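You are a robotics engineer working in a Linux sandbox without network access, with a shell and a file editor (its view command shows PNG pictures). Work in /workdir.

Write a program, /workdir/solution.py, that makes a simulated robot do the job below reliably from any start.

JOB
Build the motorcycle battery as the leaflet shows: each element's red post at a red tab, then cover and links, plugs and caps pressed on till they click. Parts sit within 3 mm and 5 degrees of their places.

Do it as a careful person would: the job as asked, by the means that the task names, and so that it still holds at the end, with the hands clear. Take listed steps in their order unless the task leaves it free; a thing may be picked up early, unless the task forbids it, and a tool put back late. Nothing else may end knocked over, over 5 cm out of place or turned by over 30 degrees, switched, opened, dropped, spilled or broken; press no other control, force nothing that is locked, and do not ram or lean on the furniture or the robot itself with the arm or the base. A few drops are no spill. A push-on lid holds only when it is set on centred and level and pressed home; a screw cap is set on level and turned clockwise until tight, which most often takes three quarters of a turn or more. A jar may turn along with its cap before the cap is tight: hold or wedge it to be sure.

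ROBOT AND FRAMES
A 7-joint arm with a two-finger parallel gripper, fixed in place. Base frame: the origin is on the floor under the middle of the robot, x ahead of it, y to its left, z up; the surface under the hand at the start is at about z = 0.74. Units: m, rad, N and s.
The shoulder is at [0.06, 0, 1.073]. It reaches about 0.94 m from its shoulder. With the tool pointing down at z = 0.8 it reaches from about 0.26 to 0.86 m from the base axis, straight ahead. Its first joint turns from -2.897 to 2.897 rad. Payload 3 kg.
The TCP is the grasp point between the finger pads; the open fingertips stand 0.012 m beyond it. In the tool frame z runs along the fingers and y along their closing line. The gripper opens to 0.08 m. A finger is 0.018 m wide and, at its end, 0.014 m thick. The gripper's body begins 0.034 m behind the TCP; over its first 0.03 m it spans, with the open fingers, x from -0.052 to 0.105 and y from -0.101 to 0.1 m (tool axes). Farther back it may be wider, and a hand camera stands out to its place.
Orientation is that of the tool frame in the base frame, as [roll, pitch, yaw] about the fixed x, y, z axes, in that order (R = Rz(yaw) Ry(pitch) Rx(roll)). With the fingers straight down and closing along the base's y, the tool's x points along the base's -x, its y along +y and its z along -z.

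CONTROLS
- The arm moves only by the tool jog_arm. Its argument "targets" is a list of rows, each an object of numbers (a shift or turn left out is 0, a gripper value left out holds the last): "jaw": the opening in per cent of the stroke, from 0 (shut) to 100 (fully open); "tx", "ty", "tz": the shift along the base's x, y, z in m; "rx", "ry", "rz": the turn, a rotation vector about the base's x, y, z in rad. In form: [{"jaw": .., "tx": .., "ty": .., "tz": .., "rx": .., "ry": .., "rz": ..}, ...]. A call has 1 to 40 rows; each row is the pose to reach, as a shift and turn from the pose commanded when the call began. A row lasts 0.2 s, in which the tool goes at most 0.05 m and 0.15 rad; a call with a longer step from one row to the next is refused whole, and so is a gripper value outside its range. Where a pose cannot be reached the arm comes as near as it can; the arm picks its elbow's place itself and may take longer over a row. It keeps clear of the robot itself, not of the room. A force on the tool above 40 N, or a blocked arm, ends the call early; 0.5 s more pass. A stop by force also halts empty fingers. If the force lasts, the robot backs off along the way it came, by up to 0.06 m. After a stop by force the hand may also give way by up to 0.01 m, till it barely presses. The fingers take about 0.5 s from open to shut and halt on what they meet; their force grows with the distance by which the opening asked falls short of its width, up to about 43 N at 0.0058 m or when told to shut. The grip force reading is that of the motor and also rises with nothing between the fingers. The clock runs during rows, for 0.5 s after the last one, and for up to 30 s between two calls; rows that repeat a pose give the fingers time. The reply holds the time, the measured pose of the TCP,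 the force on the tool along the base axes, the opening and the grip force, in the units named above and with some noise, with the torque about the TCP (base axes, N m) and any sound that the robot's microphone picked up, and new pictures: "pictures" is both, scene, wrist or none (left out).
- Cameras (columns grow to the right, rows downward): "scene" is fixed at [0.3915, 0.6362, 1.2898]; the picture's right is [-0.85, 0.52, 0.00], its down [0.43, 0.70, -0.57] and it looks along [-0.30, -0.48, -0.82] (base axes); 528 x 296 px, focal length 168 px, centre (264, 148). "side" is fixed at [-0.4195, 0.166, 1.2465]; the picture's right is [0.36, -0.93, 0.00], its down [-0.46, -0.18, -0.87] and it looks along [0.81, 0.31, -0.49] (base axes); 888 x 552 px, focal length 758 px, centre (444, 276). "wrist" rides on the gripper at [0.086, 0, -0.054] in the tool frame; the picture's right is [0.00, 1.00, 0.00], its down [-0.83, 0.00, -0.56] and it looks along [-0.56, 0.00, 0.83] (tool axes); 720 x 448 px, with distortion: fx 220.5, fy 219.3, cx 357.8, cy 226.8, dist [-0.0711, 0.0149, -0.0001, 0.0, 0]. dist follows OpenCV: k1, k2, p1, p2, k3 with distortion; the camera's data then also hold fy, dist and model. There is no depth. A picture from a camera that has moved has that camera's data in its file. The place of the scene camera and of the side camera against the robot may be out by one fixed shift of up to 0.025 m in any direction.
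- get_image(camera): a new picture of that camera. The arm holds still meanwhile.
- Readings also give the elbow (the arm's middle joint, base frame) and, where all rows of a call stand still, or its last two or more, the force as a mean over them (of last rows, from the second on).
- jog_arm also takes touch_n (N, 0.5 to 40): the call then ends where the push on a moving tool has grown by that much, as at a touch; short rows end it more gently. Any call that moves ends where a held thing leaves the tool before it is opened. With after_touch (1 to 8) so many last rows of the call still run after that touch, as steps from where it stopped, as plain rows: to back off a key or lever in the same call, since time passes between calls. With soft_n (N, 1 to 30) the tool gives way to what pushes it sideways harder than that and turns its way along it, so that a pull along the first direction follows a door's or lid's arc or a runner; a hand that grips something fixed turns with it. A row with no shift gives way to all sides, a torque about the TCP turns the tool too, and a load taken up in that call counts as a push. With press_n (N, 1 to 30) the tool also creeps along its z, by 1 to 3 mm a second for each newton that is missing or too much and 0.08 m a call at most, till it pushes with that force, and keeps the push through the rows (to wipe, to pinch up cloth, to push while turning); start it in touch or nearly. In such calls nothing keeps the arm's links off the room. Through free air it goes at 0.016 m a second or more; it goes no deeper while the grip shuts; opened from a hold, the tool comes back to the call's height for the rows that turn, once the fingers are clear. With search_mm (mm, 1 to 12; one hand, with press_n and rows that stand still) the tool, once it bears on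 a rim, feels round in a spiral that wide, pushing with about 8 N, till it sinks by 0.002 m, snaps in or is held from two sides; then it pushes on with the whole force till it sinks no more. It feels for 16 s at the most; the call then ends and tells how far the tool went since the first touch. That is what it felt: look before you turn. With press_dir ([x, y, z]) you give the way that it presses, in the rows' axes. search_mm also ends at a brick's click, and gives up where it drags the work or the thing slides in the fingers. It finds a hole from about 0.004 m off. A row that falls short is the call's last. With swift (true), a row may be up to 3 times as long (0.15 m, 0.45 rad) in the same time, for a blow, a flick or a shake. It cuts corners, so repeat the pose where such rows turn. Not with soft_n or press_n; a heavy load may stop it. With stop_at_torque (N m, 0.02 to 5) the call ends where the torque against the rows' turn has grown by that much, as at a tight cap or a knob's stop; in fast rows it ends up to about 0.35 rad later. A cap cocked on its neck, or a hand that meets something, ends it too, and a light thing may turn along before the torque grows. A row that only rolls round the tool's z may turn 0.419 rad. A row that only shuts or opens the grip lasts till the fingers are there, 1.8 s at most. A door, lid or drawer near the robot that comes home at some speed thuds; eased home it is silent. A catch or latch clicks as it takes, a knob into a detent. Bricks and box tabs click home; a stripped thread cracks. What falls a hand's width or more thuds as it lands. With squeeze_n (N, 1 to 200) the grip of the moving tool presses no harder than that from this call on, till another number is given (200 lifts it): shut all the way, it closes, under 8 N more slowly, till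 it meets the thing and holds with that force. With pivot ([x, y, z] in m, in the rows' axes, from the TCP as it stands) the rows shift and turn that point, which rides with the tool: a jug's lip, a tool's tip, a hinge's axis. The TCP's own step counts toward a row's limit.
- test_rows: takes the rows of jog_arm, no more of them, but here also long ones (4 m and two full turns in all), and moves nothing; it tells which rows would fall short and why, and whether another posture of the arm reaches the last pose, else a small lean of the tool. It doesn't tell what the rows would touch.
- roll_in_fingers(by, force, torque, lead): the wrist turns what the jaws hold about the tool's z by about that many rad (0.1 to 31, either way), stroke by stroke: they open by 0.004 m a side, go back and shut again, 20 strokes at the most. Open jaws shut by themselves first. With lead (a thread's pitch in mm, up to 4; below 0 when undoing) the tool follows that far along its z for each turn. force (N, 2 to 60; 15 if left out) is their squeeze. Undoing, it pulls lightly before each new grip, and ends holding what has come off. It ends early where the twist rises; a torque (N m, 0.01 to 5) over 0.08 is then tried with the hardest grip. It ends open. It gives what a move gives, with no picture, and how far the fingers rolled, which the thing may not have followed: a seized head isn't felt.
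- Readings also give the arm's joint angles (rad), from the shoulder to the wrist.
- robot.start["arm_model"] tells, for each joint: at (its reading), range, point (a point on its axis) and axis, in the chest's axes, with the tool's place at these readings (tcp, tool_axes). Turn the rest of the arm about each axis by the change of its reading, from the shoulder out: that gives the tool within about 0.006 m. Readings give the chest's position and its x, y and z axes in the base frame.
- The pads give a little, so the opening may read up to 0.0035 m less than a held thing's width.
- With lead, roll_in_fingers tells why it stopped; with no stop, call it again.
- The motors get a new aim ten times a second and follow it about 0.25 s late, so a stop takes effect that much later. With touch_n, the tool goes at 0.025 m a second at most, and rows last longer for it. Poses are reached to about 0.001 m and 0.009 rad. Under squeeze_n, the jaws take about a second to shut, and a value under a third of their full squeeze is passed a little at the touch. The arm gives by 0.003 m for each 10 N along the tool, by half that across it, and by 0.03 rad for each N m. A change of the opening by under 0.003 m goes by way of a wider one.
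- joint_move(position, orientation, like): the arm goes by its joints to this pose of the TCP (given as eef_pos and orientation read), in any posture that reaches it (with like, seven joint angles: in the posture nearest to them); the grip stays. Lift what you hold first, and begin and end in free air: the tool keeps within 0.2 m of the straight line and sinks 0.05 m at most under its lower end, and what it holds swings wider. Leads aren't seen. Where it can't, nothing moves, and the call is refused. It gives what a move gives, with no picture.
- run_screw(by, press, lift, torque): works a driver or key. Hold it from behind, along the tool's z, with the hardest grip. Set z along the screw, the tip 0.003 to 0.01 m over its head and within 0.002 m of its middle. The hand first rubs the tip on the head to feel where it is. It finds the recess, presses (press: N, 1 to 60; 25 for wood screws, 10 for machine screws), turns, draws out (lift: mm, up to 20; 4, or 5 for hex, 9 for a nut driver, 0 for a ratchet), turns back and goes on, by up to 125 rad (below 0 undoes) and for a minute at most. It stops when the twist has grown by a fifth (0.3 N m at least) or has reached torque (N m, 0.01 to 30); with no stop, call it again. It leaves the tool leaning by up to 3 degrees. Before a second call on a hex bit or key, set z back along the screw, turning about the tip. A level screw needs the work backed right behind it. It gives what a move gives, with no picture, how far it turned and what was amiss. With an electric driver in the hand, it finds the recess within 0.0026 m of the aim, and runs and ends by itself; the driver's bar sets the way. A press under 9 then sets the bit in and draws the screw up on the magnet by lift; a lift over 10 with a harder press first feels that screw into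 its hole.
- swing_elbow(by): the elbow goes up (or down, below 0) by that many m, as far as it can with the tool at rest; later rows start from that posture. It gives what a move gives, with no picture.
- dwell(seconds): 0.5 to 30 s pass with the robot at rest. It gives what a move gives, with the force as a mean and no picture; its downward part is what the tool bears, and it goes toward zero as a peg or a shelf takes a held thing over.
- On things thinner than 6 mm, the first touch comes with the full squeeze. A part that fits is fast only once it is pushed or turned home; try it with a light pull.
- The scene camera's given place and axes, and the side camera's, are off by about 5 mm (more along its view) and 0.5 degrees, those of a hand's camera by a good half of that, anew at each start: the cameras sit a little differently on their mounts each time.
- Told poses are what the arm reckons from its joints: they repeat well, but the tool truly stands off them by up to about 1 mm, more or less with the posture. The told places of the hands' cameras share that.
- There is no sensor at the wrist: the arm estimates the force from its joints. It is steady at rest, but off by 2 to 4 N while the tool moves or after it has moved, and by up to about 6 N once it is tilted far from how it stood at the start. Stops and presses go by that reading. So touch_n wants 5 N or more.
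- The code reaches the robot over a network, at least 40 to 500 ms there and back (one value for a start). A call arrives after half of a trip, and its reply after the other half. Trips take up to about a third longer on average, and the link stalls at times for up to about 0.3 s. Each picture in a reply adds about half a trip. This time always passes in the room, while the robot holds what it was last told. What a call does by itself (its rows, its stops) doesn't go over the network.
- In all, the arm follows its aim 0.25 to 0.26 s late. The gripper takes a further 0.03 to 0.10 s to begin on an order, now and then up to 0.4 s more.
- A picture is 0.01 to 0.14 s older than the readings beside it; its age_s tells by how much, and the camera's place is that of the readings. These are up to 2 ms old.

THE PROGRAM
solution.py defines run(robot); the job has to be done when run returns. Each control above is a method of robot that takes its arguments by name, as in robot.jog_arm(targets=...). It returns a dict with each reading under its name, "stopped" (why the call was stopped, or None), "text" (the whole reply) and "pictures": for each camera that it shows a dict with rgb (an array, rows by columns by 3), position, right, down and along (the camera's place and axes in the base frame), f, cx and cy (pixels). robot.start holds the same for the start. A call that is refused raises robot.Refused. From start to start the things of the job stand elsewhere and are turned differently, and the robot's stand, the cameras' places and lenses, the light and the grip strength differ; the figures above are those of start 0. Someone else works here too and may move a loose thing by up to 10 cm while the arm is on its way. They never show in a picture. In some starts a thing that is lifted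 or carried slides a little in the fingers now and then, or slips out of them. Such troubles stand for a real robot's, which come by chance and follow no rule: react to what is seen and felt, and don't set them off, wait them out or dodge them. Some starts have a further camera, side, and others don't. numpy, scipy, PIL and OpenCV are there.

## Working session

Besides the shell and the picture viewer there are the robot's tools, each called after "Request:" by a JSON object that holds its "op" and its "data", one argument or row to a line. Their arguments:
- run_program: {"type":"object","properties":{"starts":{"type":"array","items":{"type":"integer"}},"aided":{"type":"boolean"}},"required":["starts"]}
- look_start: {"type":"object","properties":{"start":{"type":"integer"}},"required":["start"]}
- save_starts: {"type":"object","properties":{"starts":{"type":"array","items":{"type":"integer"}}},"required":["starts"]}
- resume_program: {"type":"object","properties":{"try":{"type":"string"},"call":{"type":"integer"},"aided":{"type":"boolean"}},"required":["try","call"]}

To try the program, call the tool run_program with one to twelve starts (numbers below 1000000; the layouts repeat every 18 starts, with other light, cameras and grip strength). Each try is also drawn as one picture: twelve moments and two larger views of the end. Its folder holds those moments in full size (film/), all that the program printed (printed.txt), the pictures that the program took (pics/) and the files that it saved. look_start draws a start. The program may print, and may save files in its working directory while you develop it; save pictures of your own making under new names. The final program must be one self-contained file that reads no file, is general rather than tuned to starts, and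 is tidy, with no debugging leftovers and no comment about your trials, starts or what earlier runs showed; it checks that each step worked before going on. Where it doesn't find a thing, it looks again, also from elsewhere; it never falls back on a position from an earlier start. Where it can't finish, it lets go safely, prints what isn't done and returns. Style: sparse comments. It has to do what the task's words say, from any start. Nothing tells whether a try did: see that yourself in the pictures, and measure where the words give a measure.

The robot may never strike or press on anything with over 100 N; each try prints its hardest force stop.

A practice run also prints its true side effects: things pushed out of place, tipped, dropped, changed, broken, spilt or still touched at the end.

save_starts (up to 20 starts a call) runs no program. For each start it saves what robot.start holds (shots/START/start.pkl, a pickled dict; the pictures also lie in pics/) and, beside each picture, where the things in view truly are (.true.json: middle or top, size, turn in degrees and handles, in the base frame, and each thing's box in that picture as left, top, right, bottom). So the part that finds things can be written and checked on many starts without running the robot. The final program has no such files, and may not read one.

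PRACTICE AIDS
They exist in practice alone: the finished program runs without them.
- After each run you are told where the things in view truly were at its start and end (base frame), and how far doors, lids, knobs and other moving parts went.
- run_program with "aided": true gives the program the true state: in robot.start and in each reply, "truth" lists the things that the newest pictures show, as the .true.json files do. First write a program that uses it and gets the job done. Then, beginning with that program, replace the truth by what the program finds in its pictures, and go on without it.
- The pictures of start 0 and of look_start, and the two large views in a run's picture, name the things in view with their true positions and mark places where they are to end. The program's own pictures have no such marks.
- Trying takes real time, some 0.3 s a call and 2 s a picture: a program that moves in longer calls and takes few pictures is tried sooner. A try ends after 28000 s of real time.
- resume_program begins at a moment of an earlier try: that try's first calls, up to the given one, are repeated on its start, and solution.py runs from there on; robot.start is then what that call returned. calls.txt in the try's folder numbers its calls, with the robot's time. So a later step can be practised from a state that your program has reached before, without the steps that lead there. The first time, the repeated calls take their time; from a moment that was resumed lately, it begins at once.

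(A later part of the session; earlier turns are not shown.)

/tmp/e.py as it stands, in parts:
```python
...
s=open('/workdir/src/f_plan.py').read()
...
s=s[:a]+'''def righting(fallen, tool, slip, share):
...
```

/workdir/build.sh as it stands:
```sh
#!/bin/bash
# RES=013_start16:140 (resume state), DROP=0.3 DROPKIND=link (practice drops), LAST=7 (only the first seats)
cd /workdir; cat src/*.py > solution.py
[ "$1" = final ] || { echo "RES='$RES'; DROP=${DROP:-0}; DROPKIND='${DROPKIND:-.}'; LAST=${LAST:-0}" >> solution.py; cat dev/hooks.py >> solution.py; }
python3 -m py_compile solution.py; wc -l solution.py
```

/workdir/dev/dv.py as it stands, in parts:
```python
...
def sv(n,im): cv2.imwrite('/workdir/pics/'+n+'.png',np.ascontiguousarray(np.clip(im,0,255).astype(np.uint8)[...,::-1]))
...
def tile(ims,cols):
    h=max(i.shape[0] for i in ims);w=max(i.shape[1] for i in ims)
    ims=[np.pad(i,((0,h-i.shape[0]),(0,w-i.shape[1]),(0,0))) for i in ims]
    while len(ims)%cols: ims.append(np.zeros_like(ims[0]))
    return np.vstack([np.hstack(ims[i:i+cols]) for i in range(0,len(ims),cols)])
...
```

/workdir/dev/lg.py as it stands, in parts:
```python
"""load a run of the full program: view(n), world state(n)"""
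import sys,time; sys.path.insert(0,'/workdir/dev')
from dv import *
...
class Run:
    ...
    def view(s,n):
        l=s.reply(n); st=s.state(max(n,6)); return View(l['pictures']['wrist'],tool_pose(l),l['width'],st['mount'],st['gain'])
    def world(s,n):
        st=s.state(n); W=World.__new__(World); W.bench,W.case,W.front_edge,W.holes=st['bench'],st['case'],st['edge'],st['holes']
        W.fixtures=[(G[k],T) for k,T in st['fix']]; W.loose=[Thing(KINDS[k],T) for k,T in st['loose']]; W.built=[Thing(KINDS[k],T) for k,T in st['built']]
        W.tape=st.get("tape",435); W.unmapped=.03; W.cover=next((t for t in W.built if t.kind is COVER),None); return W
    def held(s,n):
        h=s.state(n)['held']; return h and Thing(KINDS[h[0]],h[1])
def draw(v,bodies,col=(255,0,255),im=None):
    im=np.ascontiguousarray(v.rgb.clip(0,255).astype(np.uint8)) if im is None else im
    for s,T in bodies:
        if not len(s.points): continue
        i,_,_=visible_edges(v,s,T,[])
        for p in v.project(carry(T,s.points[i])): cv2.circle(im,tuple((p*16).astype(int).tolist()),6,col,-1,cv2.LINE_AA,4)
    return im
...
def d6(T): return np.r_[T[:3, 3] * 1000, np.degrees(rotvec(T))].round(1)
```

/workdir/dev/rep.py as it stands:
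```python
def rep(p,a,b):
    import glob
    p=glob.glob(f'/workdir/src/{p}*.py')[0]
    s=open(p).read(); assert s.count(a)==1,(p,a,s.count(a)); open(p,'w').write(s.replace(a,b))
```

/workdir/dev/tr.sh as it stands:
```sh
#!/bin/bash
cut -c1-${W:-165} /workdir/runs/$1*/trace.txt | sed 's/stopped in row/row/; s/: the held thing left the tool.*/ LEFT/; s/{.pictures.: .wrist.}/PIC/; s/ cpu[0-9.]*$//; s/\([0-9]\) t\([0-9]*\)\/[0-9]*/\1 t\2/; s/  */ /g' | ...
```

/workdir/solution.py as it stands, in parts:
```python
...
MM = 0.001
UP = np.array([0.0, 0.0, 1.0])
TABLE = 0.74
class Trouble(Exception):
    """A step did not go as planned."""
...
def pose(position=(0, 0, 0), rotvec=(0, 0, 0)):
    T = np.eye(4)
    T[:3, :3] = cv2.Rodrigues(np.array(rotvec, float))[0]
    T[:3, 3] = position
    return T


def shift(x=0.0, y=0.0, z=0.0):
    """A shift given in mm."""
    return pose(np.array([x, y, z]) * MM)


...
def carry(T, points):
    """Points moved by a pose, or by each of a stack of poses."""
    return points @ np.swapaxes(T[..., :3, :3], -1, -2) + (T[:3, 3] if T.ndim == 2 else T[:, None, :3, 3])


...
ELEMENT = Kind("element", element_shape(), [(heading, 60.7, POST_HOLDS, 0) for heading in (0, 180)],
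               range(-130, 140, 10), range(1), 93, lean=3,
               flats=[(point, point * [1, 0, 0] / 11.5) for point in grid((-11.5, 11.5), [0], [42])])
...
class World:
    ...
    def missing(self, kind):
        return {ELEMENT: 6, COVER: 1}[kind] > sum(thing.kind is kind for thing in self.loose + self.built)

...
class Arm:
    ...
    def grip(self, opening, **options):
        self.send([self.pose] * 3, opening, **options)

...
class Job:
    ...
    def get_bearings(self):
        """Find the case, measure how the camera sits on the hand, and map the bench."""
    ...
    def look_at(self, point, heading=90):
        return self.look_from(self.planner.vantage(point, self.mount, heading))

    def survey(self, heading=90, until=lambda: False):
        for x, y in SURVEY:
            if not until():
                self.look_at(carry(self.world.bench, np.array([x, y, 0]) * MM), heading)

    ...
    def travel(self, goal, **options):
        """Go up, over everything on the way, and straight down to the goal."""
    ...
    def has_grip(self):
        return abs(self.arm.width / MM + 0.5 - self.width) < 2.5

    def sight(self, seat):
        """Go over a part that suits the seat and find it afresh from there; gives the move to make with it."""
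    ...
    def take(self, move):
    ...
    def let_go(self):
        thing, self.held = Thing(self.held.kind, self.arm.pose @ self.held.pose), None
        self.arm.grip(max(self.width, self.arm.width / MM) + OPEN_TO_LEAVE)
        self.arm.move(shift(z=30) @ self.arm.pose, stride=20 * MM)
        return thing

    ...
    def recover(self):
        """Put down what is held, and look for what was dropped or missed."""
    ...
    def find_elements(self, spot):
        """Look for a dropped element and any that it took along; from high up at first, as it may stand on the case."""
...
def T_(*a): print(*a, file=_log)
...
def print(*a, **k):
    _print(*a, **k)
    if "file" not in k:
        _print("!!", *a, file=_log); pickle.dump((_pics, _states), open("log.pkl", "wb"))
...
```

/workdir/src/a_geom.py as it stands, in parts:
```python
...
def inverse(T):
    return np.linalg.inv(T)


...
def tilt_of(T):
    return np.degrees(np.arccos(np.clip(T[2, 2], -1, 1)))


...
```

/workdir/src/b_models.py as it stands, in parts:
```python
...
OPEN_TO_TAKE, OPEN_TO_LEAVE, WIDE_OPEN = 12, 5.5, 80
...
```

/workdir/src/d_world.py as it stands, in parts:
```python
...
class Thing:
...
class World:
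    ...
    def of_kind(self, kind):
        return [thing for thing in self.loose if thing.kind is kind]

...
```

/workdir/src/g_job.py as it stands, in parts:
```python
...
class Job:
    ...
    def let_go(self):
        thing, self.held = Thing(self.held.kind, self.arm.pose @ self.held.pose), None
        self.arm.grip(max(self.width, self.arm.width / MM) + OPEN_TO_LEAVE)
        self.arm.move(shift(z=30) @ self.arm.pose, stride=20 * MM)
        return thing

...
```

View /workdir/pics/t.png

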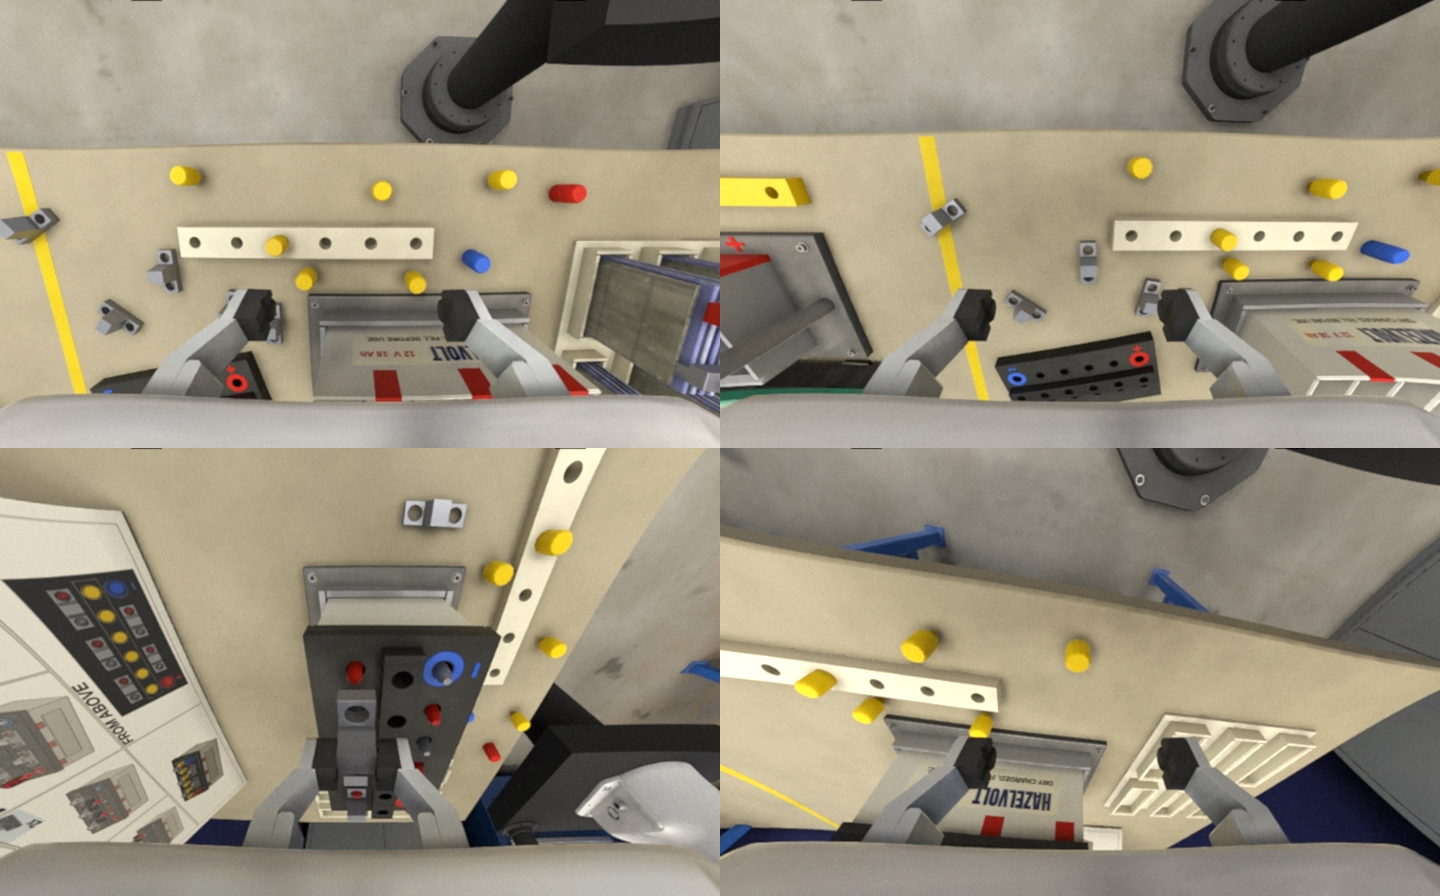

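```bash
cd /workdir && python3 - <<'E'
import sys; sys.path.insert(0,'dev')
from rep import rep
rep('g_','''        if not self.has_grip():
            raise Trouble("the element left the fingers")
''','''        if not self.has_grip():
            self.let_go()
            raise Trouble("the element left the fingers")
''')
rep('g_','''        if held is not None and held.kind is ELEMENT:
            self.find_elements(spot)''','''        if world.missing(ELEMENT):
            self.find_elements(spot)''')
E
cat > dev/exp_stray.py <<'E'

import random as _r
def _b(s, seats):
    s.get_bearings(); s.survey()
    rng = _r.Random(); W = s.world
    def fill(seat):
        for attempt in range(4):
            try:
                if attempt: s.recover()
                return s.fill(seat)
            except Trouble as t: print(seat.name, t)
    spots = dict(bat=lambda: (rng.uniform(-85, 85), rng.uniform(-42, 42)), nest=lambda: rng.choice([(rng.uniform(-120, 120), rng.choice([-68, 68])), (rng.choice([-118, 118]), rng.uniform(-60, 60))]),
                 strip=lambda: (rng.uniform(10, 240), -135 + rng.uniform(-14, 14)), rack=lambda: (rng.uniform(-370, -170), rng.uniform(-120, 100)))
    order = ["bat", "nest", "strip", "rack", "bat", "nest", "strip", "rack", "bat"]; rng.shuffle(order)
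    for i, seat in enumerate(seats):
        if i < 9 or i in (14, 15):
            fill(seat); continue
        try:
            move = s.sight(seat)
            if move.way == "haul": continue
            s.take(move)
            cat = order.pop(); x, y = spots[cat]()
            spot = carry(W.bench, np.array([x, y, 0]) * MM)
            mid = carry(s.arm.pose @ s.held.pose, s.held.kind.shape.middle)
            goal = pose(np.r_[(spot - mid)[:2], TABLE + (0.16 if cat == "bat" else 0.155) - mid[2]]) @ s.arm.pose
            s.travel(goal); s.arm.grip(75); s.held = None
            T_("!! STRAY", seat.kind.name, cat, round(x), round(y))
            s.arm.move(shift(z=40) @ s.arm.pose)
            for heading in (90, 160, 20): s.look_at(spot + UP * (0.12 if cat == "bat" else 0), heading)
        except Trouble as t:
            print(seat.name, t); s.held = None
Job.build = _b
E
./build.sh && cat dev/exp_stray.py >> solution.py && python3 -m py_compile solution.py
```

```text
1938 solution.py
```

Request:
{"op": "run_program", "data": {
  "starts": [18,23,25,33],
  "aided": true
}}

```text
start 18: the program ran to its end; ended at 1255 s after 525 calls; force stops 1, the hardest at 40 N; side effects: bat plug0 on the floor; bat plug5 on the floor; picture: runs/021_start18/film.png
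truly, at the start (base frame, m): cell element middle [-0.01, 0.44, 0.801], turned 0.0 degrees; cell element middle [0.06, 0.44, 0.801], turned 0.0 degrees; cell element middle [0.13, 0.44, 0.801], turned 0.0 degrees; cell element middle [-0.01, 0.57, 0.801], turned 0.0 degrees; cell element middle [0.06, 0.57, 0.801], turned 0.0 degrees; cell element middle [0.13, 0.57, 0.801], turned 0.0 degrees; motorcycle battery cover middle [0.604, 0.588, 0.753], turned 4.0 degrees; cell link middle [0.496, 0.442, 0.751], turned 105.0 degrees; cell link middle [0.549, 0.481, 0.751], turned 80.0 degrees; cell link middle [0.592, 0.464, 0.751], turned -92.0 degrees; cell link middle [0.689, 0.485, 0.751], turned -155.0 degrees; cell link middle [0.707, 0.384, 0.751], turned -133.0 degrees; push-in vent plug middle [0.228, 0.371, 0.753], turned -81.0 degrees; push-in vent plug middle [0.363, 0.334, 0.753], turned -79.0 degrees; push-in vent plug middle [0.423, 0.316, 0.753], turned 56.0 degrees; push-in vent plug middle [0.478, 0.38, 0.758], turned 0.0 degrees
truly, at the end (base frame, m): cell element middle [0.413, 0.515, 0.808], turned 180.0 degrees; cell element middle [0.346, 0.515, 0.808], turned 180.0 degrees; cell element middle [0.079, 0.467, 0.774], turned 180.0 degrees; cell element middle [0.315, 0.515, 0.808], turned 0.0 degrees; cell element middle [0.379, 0.516, 0.808], turned 0.0 degrees; cell element middle [0.28, 0.515, 0.808], turned 180.0 degrees; motorcycle battery cover middle [0.331, 0.515, 0.852], turned 0.0 degrees; cell link middle [0.331, 0.541, 0.865], turned 180.0 degrees; cell link middle [0.193, 0.459, 0.751], turned 131.0 degrees; cell link middle [0.641, 0.543, 0.753], turned 118.0 degrees; cell link middle [0.547, 0.512, 0.751], turned -155.0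 degrees; cell link middle [0.265, 0.542, 0.865], turned 0.0 degrees; push-in vent plug middle [-0.463, 0.619, 0.013], turned -114.0 degrees; push-in vent plug middle [0.396, 0.54, 0.867], turned -54.0 degrees; push-in vent plug middle [0.414, 0.515, 0.87], turned 86.0 degrees; push-in vent plug middle [0.348, 0.664, 0.753], turned 3.0 degrees
element 1 the element left the fingers
element 1 the arm stopped short: None
element 1 the arm stopped short: None
element 1 the arm stopped short: None
element 3 the arm stopped short: None
element 3 the arm stopped short: None
element 4 the arm stopped short: None
link 4-5 the arm stopped short: stopped in row 10: the held thing left the tool; the commanded pose is now the measured one
not done: element 1, link 5-6, link 2-3, link 4-5, red cap, blue cap, plug 2, plug 3, plug 4, plug 5
calls 525 real 1140 s cpu 192 mem 606

start 23: the program ran to its end; ended at 842 s after 418 calls; force stops 0; side effects: bat plug2 on the floor; bat blue cap on the floor; picture: runs/021_start23/film.png
truly, at the start (base frame, m): cell element middle [-0.01, 0.44, 0.801], turned 0.0 degrees; cell element middle [0.06, 0.44, 0.801], turned 0.0 degrees; cell element middle [0.13, 0.44, 0.801], turned 0.0 degrees; cell element middle [-0.01, 0.57, 0.801], turned 0.0 degrees; cell element middle [0.06, 0.57, 0.801], turned 0.0 degrees; cell element middle [0.13, 0.57, 0.801], turned 0.0 degrees; motorcycle battery cover middle [0.601, 0.594, 0.753], turned 3.0 degrees; cell link middle [0.488, 0.478, 0.751], turned 75.0 degrees; cell link middle [0.554, 0.456, 0.751], turned 94.0 degrees; cell link middle [0.607, 0.451, 0.751], turned -43.0 degrees; cell link middle [0.665, 0.47, 0.751], turned 112.0 degrees; cell link middle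 [0.759, 0.485, 0.751], turned 92.0 degrees; push-in vent plug middle [0.342, 0.38, 0.758], turned 0.0 degrees; push-in vent plug middle [0.405, 0.347, 0.753], turned -65.0 degrees; push-in vent plug middle [0.442, 0.425, 0.753], turned -45.0 degrees; push-in vent plug middle [0.502, 0.424, 0.753], turned -153.0 degrees
truly, at the end (base frame, m): cell element middle [0.314, 0.515, 0.808], turned 0.0 degrees; cell element middle [0.28, 0.514, 0.808], turned 179.0 degrees; cell element middle [0.346, 0.515, 0.808], turned 180.0 degrees; cell element middle [0.248, 0.516, 0.808], turned 0.0 degrees; cell element middle [0.379, 0.515, 0.808], turned 0.0 degrees; cell element middle [0.413, 0.515, 0.808], turned 180.0 degrees; motorcycle battery cover middle [0.33, 0.514, 0.852], turned 0.0 degrees; cell link middle [0.474, 0.482, 0.751], turned 76.0 degrees; cell link middle [0.33, 0.541, 0.865], turned -179.0 degrees; cell link middle [0.095, 0.414, 0.756], turned -92.0 degrees; cell link middle [0.265, 0.541, 0.865], turned -180.0 degrees; cell link middle [0.429, 0.392, 0.765], turned 90.0 degrees; push-in vent plug middle [0.194, 0.754, 0.75], turned 134.0 degrees; push-in vent plug middle [0.134, 0.597, 0.755], turned -19.0 degrees; push-in vent plug middle [0.496, 0.035, 0.01], turned -17.0 degrees; push-in vent plug middle [0.26, 0.493, 0.863], turned 60.0 degrees
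link 1-2 the arm stopped short: stopped in row 9: the held thing left the tool; the commanded pose is now the measured one
not done: link 5-6, link 2-3, link 4-5, red cap, blue cap, plug 2, plug 3, plug 4, plug 5
calls 418 real 828 s cpu 120 mem 531

start 25: the program ran to its end; ended at 916 s after 458 calls; force stops 0; side effects: bat blue cap on the floor; picture: runs/021_start25/film.png
truly, at the start (base frame, m): cell element middle [0.304, 0.389, 0.801], turned -45.0 degrees; cell element middle [0.353, 0.339, 0.801], turned -45.0 degrees; cell element middle [0.403, 0.29, 0.801], turned -45.0 degrees; cell element middle [0.396, 0.481, 0.801], turned -45.0 degrees; cell element middle [0.445, 0.431, 0.801], turned -45.0 degrees; cell element middle [0.495, 0.382, 0.801], turned -45.0 degrees; motorcycle battery cover middle [0.905, 0.067, 0.753], turned -31.0 degrees; cell link middle [0.685, 0.039, 0.751], turned 119.0 degrees; cell link middle [0.69, -0.03, 0.751], turned 125.0 degrees; cell link middle [0.717, -0.097, 0.751], turned 3.0 degrees; cell link middle [0.801, -0.014, 0.751], turned 14.0 degrees; cell link middle [0.811, -0.129, 0.751], turned -31.0 degrees; push-in vent plug middle [0.506, 0.064, 0.753], turned 105.0 degrees; push-in vent plug middle [0.541, -0.014, 0.753], turned 131.0 degrees; push-in vent plug middle [0.575, 0.034, 0.758], turned -45.0 degrees; push-in vent plug middle [0.606, 0.002, 0.758], turned -45.0 degrees
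truly, at the end (base frame, m): cell element middle [0.54, 0.261, 0.808], turned -45.0 degrees; cell element middle [0.586, 0.215, 0.808], turned -45.0 degrees; cell element middle [0.609, 0.191, 0.808], turned 135.0 degrees; cell element middle [0.656, 0.144, 0.808], turned 135.0 degrees; cell element middle [0.633, 0.168, 0.808], turned -45.0 degrees; cell element middle [0.564, 0.237, 0.808], turned 135.0 degrees; motorcycle battery cover middle [0.597, 0.202, 0.852], turned -45.0 degrees; cell link middle [0.616, 0.221, 0.865], turned 135.0 degrees; cell link middle [0.519, 0.137, 0.748], turned -31.0 degrees; cell link middle [0.573, 0.236, 0.873], turned -40.0 degrees; cell link middle [0.571, 0.269, 0.865], turned 135.0 degrees; cell link middle [0.674, 0.339, 0.748], turned -63.0 degrees; push-in vent plug middle [0.41, 0.165, 0.75], turned 115.0 degrees; push-in vent plug middle [0.717, -0.132, 0.75], turned 29.0 degrees; push-in vent plug middle [0.616, 0.17, 0.878], turned -45.0 degrees; push-in vent plug middle [0.622, -0.03, 0.764], turned 36.0 degrees
element 1 the fingers didn't close on the element as they should
link 1-2 the fingers didn't close on the link as they should
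not done: link 5-6, link 2-3, link 4-5, red cap, blue cap, plug 2, plug 3, plug 4, plug 5
calls 458 real 929 s cpu 114 mem 537

start 33: the program ran to its end; ended at 739 s after 381 calls; force stops 0; side effects: none; picture: runs/021_start33/film.png
truly, at the start (base frame, m): cell element middle [0.339, 0.424, 0.801], turned -45.0 degrees; cell element middle [0.389, 0.375, 0.801], turned -45.0 degrees; cell element middle [0.438, 0.325, 0.801], turned -45.0 degrees; cell element middle [0.431, 0.516, 0.801], turned -45.0 degrees; cell element middle [0.481, 0.467, 0.801], turned -45.0 degrees; cell element middle [0.53, 0.417, 0.801], turned -45.0 degrees; motorcycle battery cover middle [0.879, 0.096, 0.753], turned -43.0 degrees; cell link middle [0.719, 0.073, 0.751], turned 30.0 degrees; cell link middle [0.766, 0.029, 0.751], turned -137.0 degrees; cell link middle [0.836, -0.015, 0.751], turned -107.0 degrees; cell link middle [0.787, -0.091, 0.751], turned -2.0 degrees; cell link middle [0.819, -0.178, 0.751], turned -14.0 degrees; push-in vent plug middle [0.418, 0.173, 0.753], turned -149.0 degrees; push-in vent plug middle [0.513, 0.085, 0.753], turned 44.0 degrees; push-in vent plug middle [0.61, 0.069, 0.758], turned -45.0 degrees; push-in vent plug middle [0.656, -0.058, 0.753], turned 4.0 degrees
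truly, at the end (base frame, m): cell element middle [0.62, 0.249, 0.808], turned -45.0 degrees; cell element middle [0.667, 0.203, 0.808], turned -45.0 degrees; cell element middle [0.69, 0.178, 0.808], turned 135.0 degrees; cell element middle [0.574, 0.297, 0.808], turned -45.0 degrees; cell element middle [0.599, 0.273, 0.808], turned 135.0 degrees; cell element middle [0.644, 0.226, 0.808], turned 135.0 degrees; motorcycle battery cover middle [0.633, 0.238, 0.852], turned -45.0 degrees; cell link middle [0.659, 0.225, 0.884], turned 6.0 degrees; cell link middle [0.605, 0.303, 0.865], turned -45.0 degrees; cell link middle [0.68, 0.238, 0.87], turned -126.0 degrees; cell link middle [0.652, 0.256, 0.865], turned 135.0 degrees; cell link middle [0.654, 0.163, 0.865], turned -13.0 degrees; push-in vent plug middle [0.934, -0.011, 0.75], turned -130.0 degrees; push-in vent plug middle [0.691, 0.179, 0.87], turned 78.0 degrees; push-in vent plug middle [0.64, 0.05, 0.767], turned -45.0 degrees; push-in vent plug middle [0.575, 0.296, 0.87], turned 29.0 degrees
not done: link 5-6, link 2-3, link 4-5, red cap, blue cap, plug 2, plug 3, plug 4, plug 5
calls 381 real 733 s cpu 98 mem 472
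```

```bash
cd /workdir && W=150 dev/tr.sh 021_start18 | sed -n 8,130p | cut -c1-140
```

```text
10 t42 7 PIC [-128.6 -134.2 140.7] h-270 t-25 w80.0 F [ 5. -1.3 0.3] 
12 t46 8 PIC [ 72.2 -133.6 141.3] h-270 t-25 w80.0 F [3.9 2.1 1.4] 
14 t51 8 PIC [ 291.5 -122.8 141. ] h-270 t-25 w80.0 F [2.5 0.7 0.5] 
16 t56 11 PIC [367.3 -94.7 130.8] h75 t5 w80.0 F [3.8 0.9 0.9] 
18 t60 2 [367.1 -94.4 138.2] h75 t5 w80.0 F [2.8 2.5 0.8] 
19 t62 7 PIC [241.7 17.7 138.3] h90 t-5 w80.0 F [ 2.5 0.8 -0.1] 
 plan element [-356.4 -74. 65.5] up1 cost-14.2 pick [-327.9 -75.6 107.1] h-182 t14 place [-390.4 -72.1 116.4] h-181 t-20 righting
22 t67 3 [242.1 17.8 167.2] h90 t-5 w80.0 F [ 2.4 -1.3 0.4] 
23 t71 17 PIC [-327.7 -76.4 166.4] h-182 t15 w80.0 F [3.6 2. 0.6] 
25 t75 4 [-328. -75.7 206.6] h-182 t15 w80.0 F [ 3.6 2. -0.1] 
26 t80 18 PIC [-354.3 -57.7 206.5] h-270 t-25 w80.0 F [5.3 0.2 1.9] 
 plan element [-347.8 -66.5 66.6] up1 cost-14.2 pick [-333.5 -78.7 113.6] h-178 t1 place [-357. -50.5 103.1] h-177 t-10 righting
29 t90 23 PIC [-334.2 -78.2 174.3] h-178 t1 w80.0 F [3.3 1.5 0.4] 
 plan element [-345.8 -70.8 63.6] up1 cost-14.7 pick [-333. -76.9 112.2] h-181 t0 place [-352.4 -63.4 104.8] h-180 t-10 righting
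32 t94 9 [-332.9 -79.7 133.5] h-181 t-0 w72.9 F [ 2.3 0.6 -0.6] 
33 t97 6 {'touch_n': 9} [-332.6 -77.3 111.9] h-180 t-0 w72.9 F [ 3.7 0.9 -1.4] 
34 t98 3 [-332.9 -76.9 112.3] h-181 t-0 w61.2 F [ 3.2 1.1 -0.3] 
35 t100 4 {'touch_n': 20} [-337.2 -75.7 111.5] h-181 t-3 w0.0 F [ 3.8 -1.4 1.7] row 3: the force on the tool passed its limit at 40 
36 t108 3 [-337.4 -74.8 114.3] h-181 t-2 w25.7 F [2.1 2.2 9.3] 
37 t110 4 [-337.5 -75.7 139.8] h-181 t-3 w27.3 F [ 2.9 1.2 -5. ] 
!! element 1 the element left the fingers
39 t112 3 [-337.3 -75.8 160.4] h-181 t-3 w27.7 F [ 4.3 -0.2 -5.4] 
40 t118 20 PIC [-335.6 -59. 141.4] h90 t-25 w27.3 F [ 5.7 0.5 -3.7] 
42 t122 2 [-335.4 -59.5 154.7] h90 t-25 w27.7 F [ 5.6 -1.9 -4. ] 
43 t124 6 PIC [-268.8 -72.3 142.1] h-270 t-25 w80.0 F [ 5.3 -0.3 2.5] 
45 t130 2 [-268.9 -72.6 155.2] h-270 t-25 w80.0 F [4.5 0.4 0.5] 
46 t132 8 PIC [-368.4 7.2 141.2] h90 t-25 w80.0 F [4.9 2.3 2.2] 
48 t136 2 [-368.1 6.9 154.6] h90 t-25 w80.0 F [5.2 1.1 0.9] 
49 t139 8 PIC [-268.4 86.9 142.8] h-270 t-25 w80.0 F [4.1 1. 1.3] 
51 t143 2 [-268.3 86.7 155.6] h-270 t-25 w80.0 F [ 4.2 -0.6 0.6] 
52 t146 8 PIC [-168.5 6.8 140.1] h90 t-25 w80.0 F [ 3.9 -1.5 0.1] 
54 t150 2 [-168.3 6.8 154.5] h90 t-25 w80.0 F [3.1 0.1 0.8] 
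55 t153 9 PIC [ -58.7 -113. 141.4] h90 t-25 w80.0 F [ 5.2 -0.7 2.2] 
57 t159 2 [ -58.4 -113.1 154.7] h90 t-25 w80.0 F [4.1 0.7 2.4] 
58 t162 10 PIC [-58. 111.4 141.7] h90 t-15 w80.0 F [3.7 0.4 2.4] 
60 t166 2 [-57.9 112. 154.9] h90 t-15 w80.0 F [3.4 1.1 1.4] 
61 t169 8 PIC [ 62. 15.9 140.9] h-270 t-25 w80.0 F [ 5.1 -0.2 1.4] 
63 t174 2 [ 61.3 17. 155.4] h-270 t-25 w80.0 F [5.1 0.7 1.5] 
64 t178 18 PIC [-352.7 -69. 141.2] h-200 t-25 w80.0 F [3.9 0.6 1.3] 
66 t181 2 [-352.6 -69.3 154. ] h-200 t-25 w80.0 F [ 4.6 -0.3 1.7] 
67 t183 6 PIC [-284.1 -82. 141.8] h-200 t-25 w80.0 F [3.3 0.9 0.7] 
69 t187 2 [-284.8 -81.4 154.6] h-200 t-25 w80.0 F [1.6 0.2 0.8] 
70 t190 8 PIC [-384.4 -3. 141.4] h-200 t-25 w80.0 F [3.4 0. 1.6] 
72 t194 2 [-384.5 -3.5 154.6] h-200 t-25 w80.0 F [ 4.4 -0.2 -0.2] 
73 t196 8 PIC [-285.8 78. 142.4] h-200 t-25 w80.0 F [ 5. -0.4 0. ] 
75 t200 2 [-285.5 77.7 155. ] h-200 t-25 w80.0 F [ 3.1 0.4 -1.1] 
76 t203 8 PIC [-185.7 -2.4 141.2] h-200 t-25 w80.0 F [ 4.9 -0.5 0. ] 
 plan element [-238.8 -72.7 47.4] up1 cost-8.3 pick [-196.3 -72.9 74.7] h-0 t-37 place [-291.7 -72.3 111.1] h0 t20 righting
79 t215 30 [-196. -72. 141.2] h2 t-36 w80.0 F [ 3. -0.1 -1.3] 
80 t217 4 PIC [-195.9 -72.9 134.1] h0 t-38 w80.0 F [ 2.1 -0.4 0.3] 
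 plan element [-237.2 -73.6 47.2] up1 cost-8.2 pick [-194.7 -73.7 74.5] h-0 t-37 place [-290. -73.5 110.9] h-1 t20 righting
83 t222 6 [-194.8 -73.4 97.3] h-0 t-37 w72.9 F [4.8 1.1 1.6] 
84 t224 6 {'touch_n': 9} [-194.6 -73.8 74. ] h-0 t-37 w72.9 F [ 5.4 -1.6 1.1] 
85 t226 3 [-194.5 -73.9 74.2] h-0 t-37 w60.8 F [ 5.3 -0.1 1.1] 
86 t229 13 {'touch_n': 20} [-232.5 -72.8 110.2] h-1 t-8 w60.8 F [ 8. -1.3 4.1] touch8 
87 t233 7 [-290.5 -72.7 136.1] h-1 t20 w60.8 F [ 3.6 -0.2 -5.9] 
88 t234 4 [-290.1 -72.9 159.6] h-1 t20 w60.8 F [ 1.7 -0.3 -7.1] 
!! element 1 the arm stopped short: None
89 t236 3 [-290.1 -72.9 159.7] h-1 t20 w60.8 F [ 2.4 -0.9 -6.6] 
90 t237 4 [-289.9 -71.2 163.8] h-1 t19 w60.8 F [ 3.3 -0.8 -5.8] 
!! element 1 the arm stopped short: None
91 t239 3 [-289.8 -71.3 163.7] h-1 t19 w60.8 F [ 2.7 -0.6 -5.9] 
92 t240 4 [-289.8 -69.8 168.1] h-1 t19 w60.8 F [ 3. -0.7 -5.5] 
!! element 1 the arm stopped short: None
 plan element [-339.4 55.8 61.5] up1 cost1.1 pick [-339.4 55.8 112. ] h-181 t0 place [-16.5 0. 119. ] h-180 t0 seat
95 t243 4 [-289.8 -68.4 174.6] h-1 t19 w60.8 F [ 3.1 -0.6 -5.4] 
!! element 3 the arm stopped short: None
96 t245 3 [-289.7 -68.5 174.5] h-1 t19 w60.8 F [ 2.6 -0.1 -5. ] 
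97 t246 4 [-289.6 -66.4 181.6] h-1 t19 w60.8 F [ 1.9 0.4 -5.6] 
!! element 3 the arm stopped short: None
98 t248 3 [-289.4 -66.4 181.6] h-1 t19 w60.8 F [ 2.1 0.8 -5.8] 
99 t250 4 [-289.5 -66.9 237.2] h-0 t19 w60.8 F [ 3. 0.7 -5.3] 
100 t254 18 [-379.7 -69.1 236.6] h90 t20 w60.8 F [ 1.8 1.4 -4.3] 
101 t263 40 {'touch_n': 6} [-380. -69.6 126.5] h90 t20 w60.8 F [ 1.6 0.2 -5.8] touch39 
102 t264 10 {'touch_n': 6} [-380.4 -69.6 126.4] h90 t20 w60.8 F [ 1.9 1.6 -5.3] touch3 
103 t266 3 [-380. -68.7 126.1] h90 t20 w67.1 F [0.8 2. 0.2] 
104 t268 4 [-379.8 -68.8 156. ] h90 t20 w66.7 F [ 2.6 -0.2 -2.5] 
106 t270 4 [-379.5 -69.5 217. ] h90 t20 w66.7 F [ 2.6 1. -0.2] 
107 t273 9 PIC [-379.9 -53.3 217.1] h-270 t-25 w79.6 F [ 5.1 -0.2 1. ] 
 plan element [-339.4 55.8 61.5] up1 cost0.9 pick [-339.4 55.8 112. ] h-181 t0 place [-16.5 0. 119. ] h-180 t0 seat
110 t282 22 PIC [-338.9 56.1 172. ] h-181 t-0 w79.6 F [4.4 1.6 2.6] 
 plan element [-340.4 56. 61.5] up1 cost0.7 pick [-340.4 56. 112. ] h-180 t0 place [-16.5 0. 119. ] h-180 t0 seat
113 t289 6 [-340.5 56. 133.7] h-180 t0 w72.5 F [4.3 0.5 1.3] 
114 t291 6 {'touch_n': 9} [-340.4 55.8 112.4] h-180 t0 w72.5 F [3.6 0.6 2.1] 
115 t293 3 [-340.4 55.7 112.5] h-180 t0 w60.8 F [3.5 0.8 2.1] 
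116 t295 6 [-340.5 56.5 234.1] h-180 t0 w60.8 F [ 1.8 1.5 -4.8] 
117 t298 12 PIC [-61.1 0. 232. ] h-180 t-0 w60.8 F [ 1.6 2. -4.4] 
 grip [-0.4 -0.2 0.5 -0.3 0.2 0.2] sup0.74
 aim [-14.7 -0.1 119.4] h-180 t0
118 t301 8 [-15.3 -0.4 216.4] h-180 t0 w60.8 F [ 2.7 0. -3.8] 
119 t303 2 [-13.8 0.2 216.6] h-180 t0 w60.8 F [ 2.5 0.3 -4.8] 
120 t304 2 [-15.4 -0.2 216.7] h-180 t0 w60.8 F [ 1.9 -0.5 -4.4] 
121 t309 22 {'touch_n': 8} [-15.2 -0.2 119.5] h-180 t-0 w60.8 F [ 2.7 1.9 -2.8] touch21 
122 t311 3 [-15.2 -0.3 119.7] h-180 t-0 w66.7 F [3.1 1.9 1.4] 
123 t313 4 [-15.8 -0.3 149.8] h-180 t-0 w66.7 F [ 3.8 -0.7 -1.3] 
124 t315 4 PIC [-15.6 -0. 204.9] h-180 t-0 w80.0 F [2.4 0.4 0.9] 
 SEATED element 3 sup0.86 [0.6 0.2 0. 0. 0. 0.3]
 plan element [-270.2 55.3 61.5] up1 cost0.7 pick [-270.2 55.3 112. ] h-179 t0 place [ 50.6 -0.1 118.9] h-180 t0 seat
127 t320 12 PIC [-270. 54.6 171.9] h-179 t0 w80.0 F [ 1.5 0.1 -0.7] 
 plan element [-270.2 55.6 61.5] up1 cost0.7 pick [-270.2 55.6 112. ] h-180 t0 place [ 50.6 -0.1 118.9] h-180 t0 seat
130 t325 6 [-270.2 55.4 133.6] h-180 t-0 w72.9 F [2.7 2.1 1.3] 
131 t328 6 {'touch_n': 9} [-270.7 55.6 112.5] h-180 t-0 w72.9 F [2.9 1.7 1.1] 
132 t329 3 [-270.6 55.4 112.6] h-180 t-0 w60.8 F [3.4 2. 0.6] 
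133 t332 6 [-270. 55.3 241.5] h-180 t-0 w60.8 F [ 3.1 1.6 -5.9] 
134 t335 10 PIC [ 5.4 -0.3 242.1] h-180 t-0 w60.8 F [ 3.3 0.4 -3.3] 
 grip [-1.2 0. 1.4 0.1 1.5 0.1] sup0.86
 aim [ 52.4 -0.2 120.2] h-180 t1
135 t338 9 [ 53. 0.3 216.6] h-180 t1 w60.8 F [ 3.2 0.8 -4.1] 
136 t339 2 [ 51.6 -0.1 217.1] h-180 t2 w60.8 F [ 3.2 1.5 -3.4] 
137 t340 2 [ 52.6 -0.1 217.6] h-180 t2 w60.8 F [ 3.2 1.1 -4. ] 
138 t346 22 {'touch_n': 8} [ 51.8 -0.5 119.8] h-180 t2 w60.8 F [ 3.9 0.9 -3.1] touch22 
139 t347 3 [ 52.7 -0.6 120. ] h-180 t2 w66.7 F [3.9 0.9 2. ] 
140 t349 4 [ 52.3 -0.5 149.6] h-180 t2 w66.7 F [ 3.8 -0.4 0.2] 
141 t351 4 PIC [ 52. -0.5 204.5] h-180 t2 w80.0 F [3.3 0.2 2.1] 
 SEATED element 5 sup1.00 [-1.1 0.5 0. 0. 0. -0.5]
 plan element [-199.3 54.8 61.5] up1 cost1.0 pick [-199.3 54.8 112. ] h-180 t0 place [-48.6 -0.3 118.3] h-0 t0 seat
144 t356 12 PIC [-199.3 54.6 172.5] h-180 t-0 w80.0 F [1. 0.3 1.8] 
 plan element [-200.2 55.2 61.5] up1 cost1.0 pick [-200.2 55.2 112. ] h-180 t0 place [-48.6 -0.3 118.3] h-0 t0 seat
147 t362 6 [-199.6 54.7 133.8] h-180 t-0 w72.9 F [ 2.9 0.5 -0.1] 
148 t363 2 [-200.3 56.2 134.1] h-180 t-0 w72.9 F [ 2.2 0.2 -0.5] 
149 t364 2 [-200.7 54.7 133.8] h-180 t0 w72.9 F [ 1.7 0.3 -0.3] 
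150 t366 6 {'touch_n': 9} [-200.7 55. 111.9] h-180 t0 w72.9 F [3.1 0.1 0.3] 
151 t368 3 [-200.8 55. 112. ] h-180 t0 w60.8 F [ 3.2 -0.4 0.3] 
```

```bash
cd /workdir && python3 - <<'E'
import sys; sys.path.insert(0,'/workdir/dev')
from rep import rep
rep('g_','''        thing, self.held = Thing(self.held.kind, self.arm.pose @ self.held.pose), None
        self.arm.grip(max(self.width, self.arm.width / MM) + OPEN_TO_LEAVE)''','''        thing, self.held = Thing(self.held.kind, self.arm.pose @ self.held.pose), None
        self.arm.grip((self.width if self.has_grip() else self.arm.width / MM) + OPEN_TO_LEAVE)''')
from lg import *
r=Run('021_start18'); print(sorted(r.pics)[:20])
ims=[]
for n in sorted(r.states)[:11]:
    W=r.world(n); print(n,[ (d6(inverse(W.bench)@t.pose)[:3].tolist(),round(tilt_of(t.pose))) for t in W.of_kind(ELEMENT)])
for n in (1,8,23,29):
    W=r.world(n if n>1 else 5); v=r.view(n); ims.append(draw(v,[t.body for t in W.of_kind(ELEMENT)]))
sv('t',tile(ims,2))
E
```

```text
[1, 3, 4, 5, 6, 8, 10, 12, 14, 16, 19, 23, 26, 29, 40, 43, 46, 49, 52, 55]
6 [([-200.0, -74.9, 5.0], 0), ([-269.7, -74.9, 5.0], 0), ([-338.6, 54.8, 5.0], 0), ([-199.7, 54.8, 5.0], 0), ([-269.1, 54.7, 5.0], 0), ([-388.4, -72.2, 18.9], 35)]
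8 [([-200.3, -73.8, 5.0], 0), ([-269.7, -74.9, 5.0], 0), ([-338.6, 54.8, 5.0], 0), ([-200.6, 55.7, 5.0], 0), ([-269.1, 54.7, 5.0], 0), ([-388.4, -72.2, 18.9], 35)]
10 [([-200.3, -73.8, 5.0], 0), ([-269.5, -74.6, 5.0], 0), ([-338.6, 54.8, 5.0], 0), ([-200.6, 55.7, 5.0], 0), ([-269.1, 54.7, 5.0], 0), ([-388.4, -72.2, 18.9], 35)]
12 [([-200.3, -73.8, 5.0], 0), ([-269.5, -74.6, 5.0], 0), ([-338.6, 54.8, 5.0], 0), ([-200.6, 55.7, 5.0], 0), ([-269.1, 54.7, 5.0], 0), ([-388.4, -72.2, 18.9], 35)]
14 [([-200.3, -73.8, 5.0], 0), ([-269.5, -74.6, 5.0], 0), ([-338.6, 54.8, 5.0], 0), ([-200.6, 55.7, 5.0], 0), ([-269.1, 54.7, 5.0], 0), ([-388.4, -72.2, 18.9], 35)]
16 [([-200.3, -73.8, 5.0], 0), ([-269.5, -74.6, 5.0], 0), ([-338.6, 54.8, 5.0], 0), ([-200.6, 55.7, 5.0], 0), ([-269.1, 54.7, 5.0], 0), ([-388.4, -72.2, 18.9], 35)]
19 [([-200.3, -73.8, 5.0], 0), ([-269.5, -74.6, 5.0], 0), ([-338.6, 54.8, 5.0], 0), ([-200.6, 55.7, 5.0], 0), ([-269.1, 54.7, 5.0], 0), ([-388.4, -72.2, 18.9], 35)]
23 [([-200.3, -73.8, 5.0], 0), ([-270.9, -74.7, 5.0], 0), ([-340.3, 56.0, 5.0], 0), ([-200.6, 55.7, 5.0], 0), ([-269.1, 54.7, 5.0], 0), ([-388.4, -72.2, 18.9], 35)]
26 [([-200.7, -74.0, 5.0], 0), ([-274.6, -78.2, 6.2], 4), ([-340.3, 56.0, 5.0], 0), ([-200.6, 55.7, 5.0], 0), ([-270.7, 56.0, 5.0], 0), ([-359.5, -52.5, 13.1], 19)]
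29 [([-200.7, -74.0, 5.0], 0), ([-274.6, -78.2, 6.2], 4), ([-339.0, 56.8, 5.4], 1), ([-200.6, 55.7, 5.0], 0), ([-270.9, 56.8, 5.0], 0), ([-355.7, -63.9, 8.4], 12)]
40 [([-200.5, -74.1, 5.0], 0), ([-270.5, -73.9, 5.0], 0), ([-339.0, 56.8, 5.4], 1), ([-200.6, 55.7, 5.0], 0), ([-270.9, 56.8, 5.0], 0)]
```

View /workdir/pics/t.png

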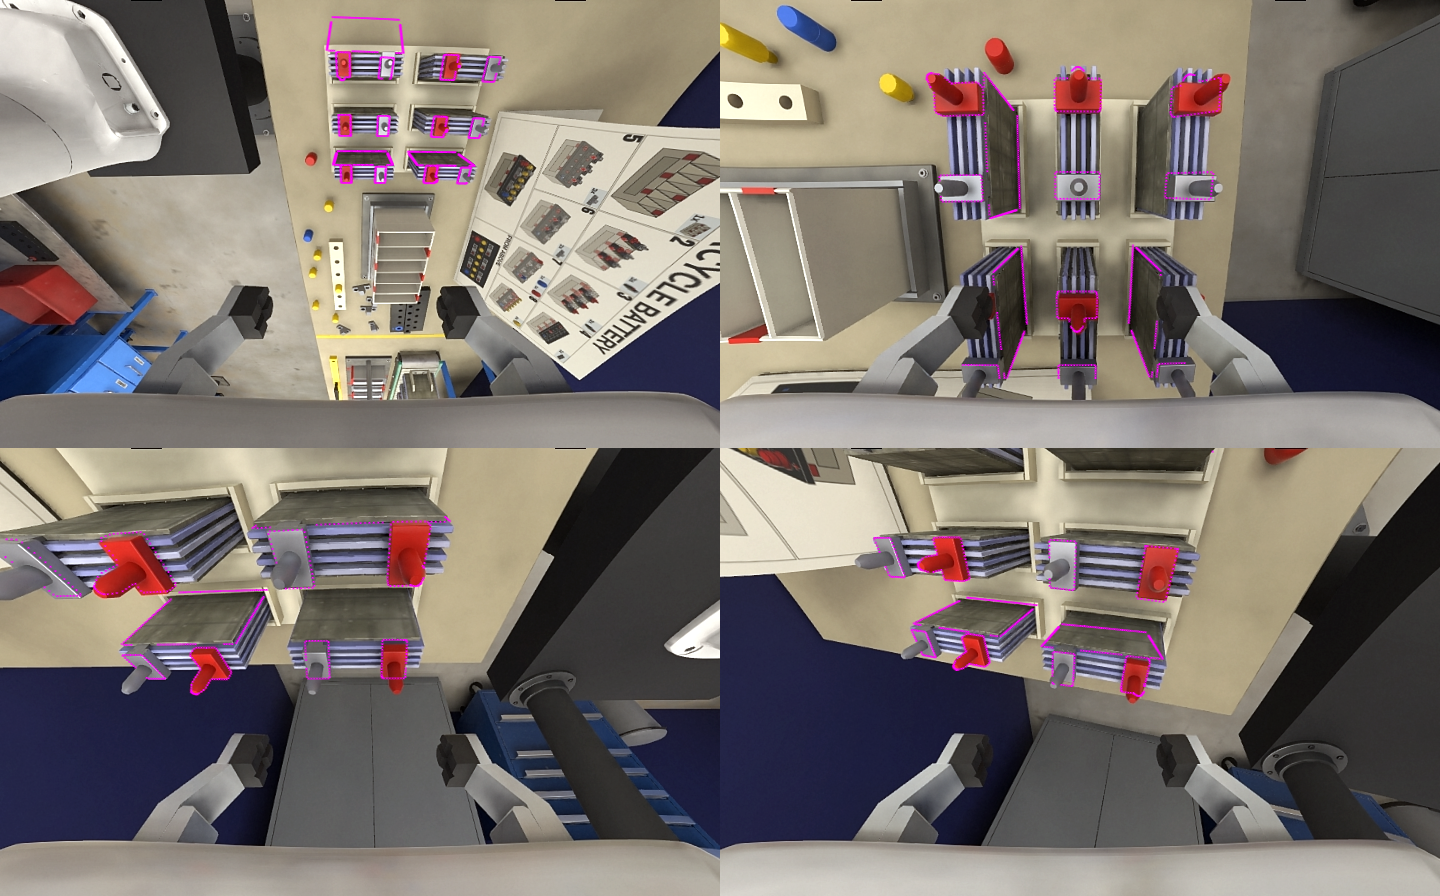

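```bash
cd /workdir && cp solution.py /tmp/keep.py && cat > solution.py <<'E'
import numpy as np
def run(robot):
    s = robot.start
    print(s["text"][:900])
    print(robot.test_rows(targets=[{"tz": 0.08}])["text"][:600])
    r = robot.jog_arm(targets=[{"tz": 0.01 * k} for k in range(1, 8)]); print(r["text"][:900])
    r = robot.swing_elbow(by=0.1); print(r["text"][:900])
    r = robot.jog_arm(targets=[{"tz": 0.01 * k} for k in range(1, 5)]); print(r["text"][:900])
    print([(j["range"]) for j in s.get("arm_model", {}).get("joints", [])] if "arm_model" in s else list(s))
E
```

```text
(no output)
```

Request:
{"op": "resume_program", "data": {
  "try": "021_start18",
  "call": 88,
  "aided": true
}}

```text
start 18: the program ran to its end; ended at 239 s after 4 calls; force stops 1, the hardest at 40 N; side effects: bat element1 is still touched; picture: runs/022_start18/film.png
truly, at the start (base frame, m): cell element middle [-0.01, 0.44, 0.801], turned 0.0 degrees; cell element middle [0.06, 0.44, 0.801], turned 0.0 degrees; cell element middle [0.13, 0.44, 0.801], turned 0.0 degrees; cell element middle [-0.01, 0.57, 0.801], turned 0.0 degrees; cell element middle [0.06, 0.57, 0.801], turned 0.0 degrees; cell element middle [0.13, 0.57, 0.801], turned 0.0 degrees; motorcycle battery cover middle [0.604, 0.588, 0.753], turned 4.0 degrees; cell link middle [0.496, 0.442, 0.751], turned 105.0 degrees; cell link middle [0.549, 0.481, 0.751], turned 80.0 degrees; cell link middle [0.592, 0.464, 0.751], turned -92.0 degrees; cell link middle [0.689, 0.485, 0.751], turned -155.0 degrees; cell link middle [0.707, 0.384, 0.751], turned -133.0 degrees; push-in vent plug middle [0.228, 0.371, 0.753], turned -81.0 degrees; push-in vent plug middle [0.363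, 0.334, 0.753], turned -79.0 degrees; push-in vent plug middle [0.423, 0.316, 0.753], turned 56.0 degrees; push-in vent plug middle [0.478, 0.38, 0.758], turned 0.0 degrees
truly, at the end (base frame, m): cell element middle [-0.018, 0.363, 0.768], turned -85.0 degrees; cell element middle [0.045, 0.444, 0.86], turned 0.0 degrees; cell element middle [0.175, 0.441, 0.773], turned 180.0 degrees; cell element middle [-0.01, 0.57, 0.801], turned 0.0 degrees; cell element middle [0.06, 0.57, 0.801], turned 0.0 degrees; cell element middle [0.13, 0.57, 0.801], turned 0.0 degrees; motorcycle battery cover middle [0.604, 0.588, 0.753], turned 4.0 degrees; cell link middle [0.496, 0.442, 0.751], turned 105.0 degrees; cell link middle [0.549, 0.481, 0.751], turned 80.0 degrees; cell link middle [0.592, 0.464, 0.751], turned -92.0 degrees; cell link middle [0.689, 0.485, 0.751], turned -155.0 degrees; cell link middle [0.707, 0.384, 0.751], turned -133.0 degrees; push-in vent plug middle [0.228, 0.371, 0.753], turned -81.0 degrees; push-in vent plug middle [0.363, 0.334, 0.753], turned -79.0 degrees; push-in vent plug middle [0.423, 0.316, 0.753], turned 56.0 degrees; push-in vent plug middle [0.478, 0.38, 0.758], turned 0.0 degrees
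time: 234.5
eef_pos: [0.0412, 0.442, 0.8995]
orientation: [-3.14, 0.342, 3.129]
wrist_force: [1.7, -0.3, -7.1]
wrist_torque: [0.08, 0.19, 0.06]
width: 0.0608
grasp_force: 39.3
joint angles: [2.873, 0.07, -1.176, 2.539, -0.45, 0.675, 2.077]
elbow: [0.0291, 0.088, 1.386]
out of reach, approached as far as the arm can: row 2 (row 2: joint 1, 7 at its end (1 is at the shoulder); short by 0.011 m and 0.0 rad)
joints allow a turn about the tool's z of: [0.0, -5.76]
chest position: [-0.0, 0.0001, 1.0731]
chest axes: [[1.0, 0.0, 0.0], [0.0, 1.0, -0.0001], [0.0, 0.0001, 1.0]]
stops so far: 1, the hardest at 40 N
would fall short: row 1 (row 1: joint 1, 7 at its end (1 is at the shoulder); short by 0.076 m and 0.0 rad; another posture of the arm reaches the last pose)
time: 236.1
eef_pos: [0.0407, 0.444, 0.9046]
orientation: [-3.131, 0.339, 3.133]
wrist_force: [1.4, -0.8, -7.0]
wrist_torque: [0.21, 0.08, 0.06]
width: 0.0608
grasp_force: 38.2
joint angles: [2.871, 0.056, -1.175, 2.529, -0.447, 0.7, 2.066]
elbow: [0.033, 0.0872, 1.3871]
out of reach, approached as far as the arm can: row 1 (row 1: joint 1, 7 at its end (1 is at the shoulder); short by 0.006 m and 0.0 rad)
joints allow a turn about the tool's z of: [0.0, -5.585]
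chest position: [-0.0, 0.0001, 1.0731]
chest axes: [[1.0, 0.0, 0.0], [0.0, 1.0, -0.0001], [0.0, 0.0001, 1.0]]
stops so far: 1, the hardest at 40 N
time: 237.3
eef_pos: [0.041, 0.4437, 0.9043]
orientation: [-3.131, 0.339, 3.133]
wrist_force: [1.9, -0.6, -6.6]
wrist_torque: [0.14, 0.21, 0.0]
width: 0.0608
grasp_force: 39.1
joint angles: [2.871, 0.056, -1.175, 2.529, -0.449, 0.698, 2.068]
elbow: [0.033, 0.0872, 1.3871]
out of reach, approached as far as the arm can: row 1
chest position: [-0.0, 0.0001, 1.0731]
chest axes: [[1.0, 0.0, 0.0], [0.0, 1.0, -0.0001], [0.0, 0.0001, 1.0]]
stops so far: 1, the hardest at 40 N
time: 238.5
eef_pos: [0.0416, 0.4448, 0.9086]
orientation: [-3.131, 0.337, 3.133]
wrist_force: [0.7, 0.7, -7.4]
wrist_torque: [0.13, 0.1, -0.1]
width: 0.0608
grasp_force: 39.2
joint angles: [2.871, 0.037, -1.176, 2.524, -0.466, 0.716, 2.075]
elbow: [0.0391, 0.085, 1.3879]
out of reach, approached as far as the arm can: row 1 (row 1: joint 1, 7 at its end (1 is at the shoulder); short by 0.006 m and 0.0 rad)
joints allow a turn about the tool's z of: [0.0, -5.585]
chest position: [0.0001, 0.0, 1.0731]
chest axes: [[1.0, 0.0, -0.0001], [0.0, 1.0, 0.0], [0.0001, 0.0, 1.0]]
stops so far: 1, the hardest at 40 N
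[]
```

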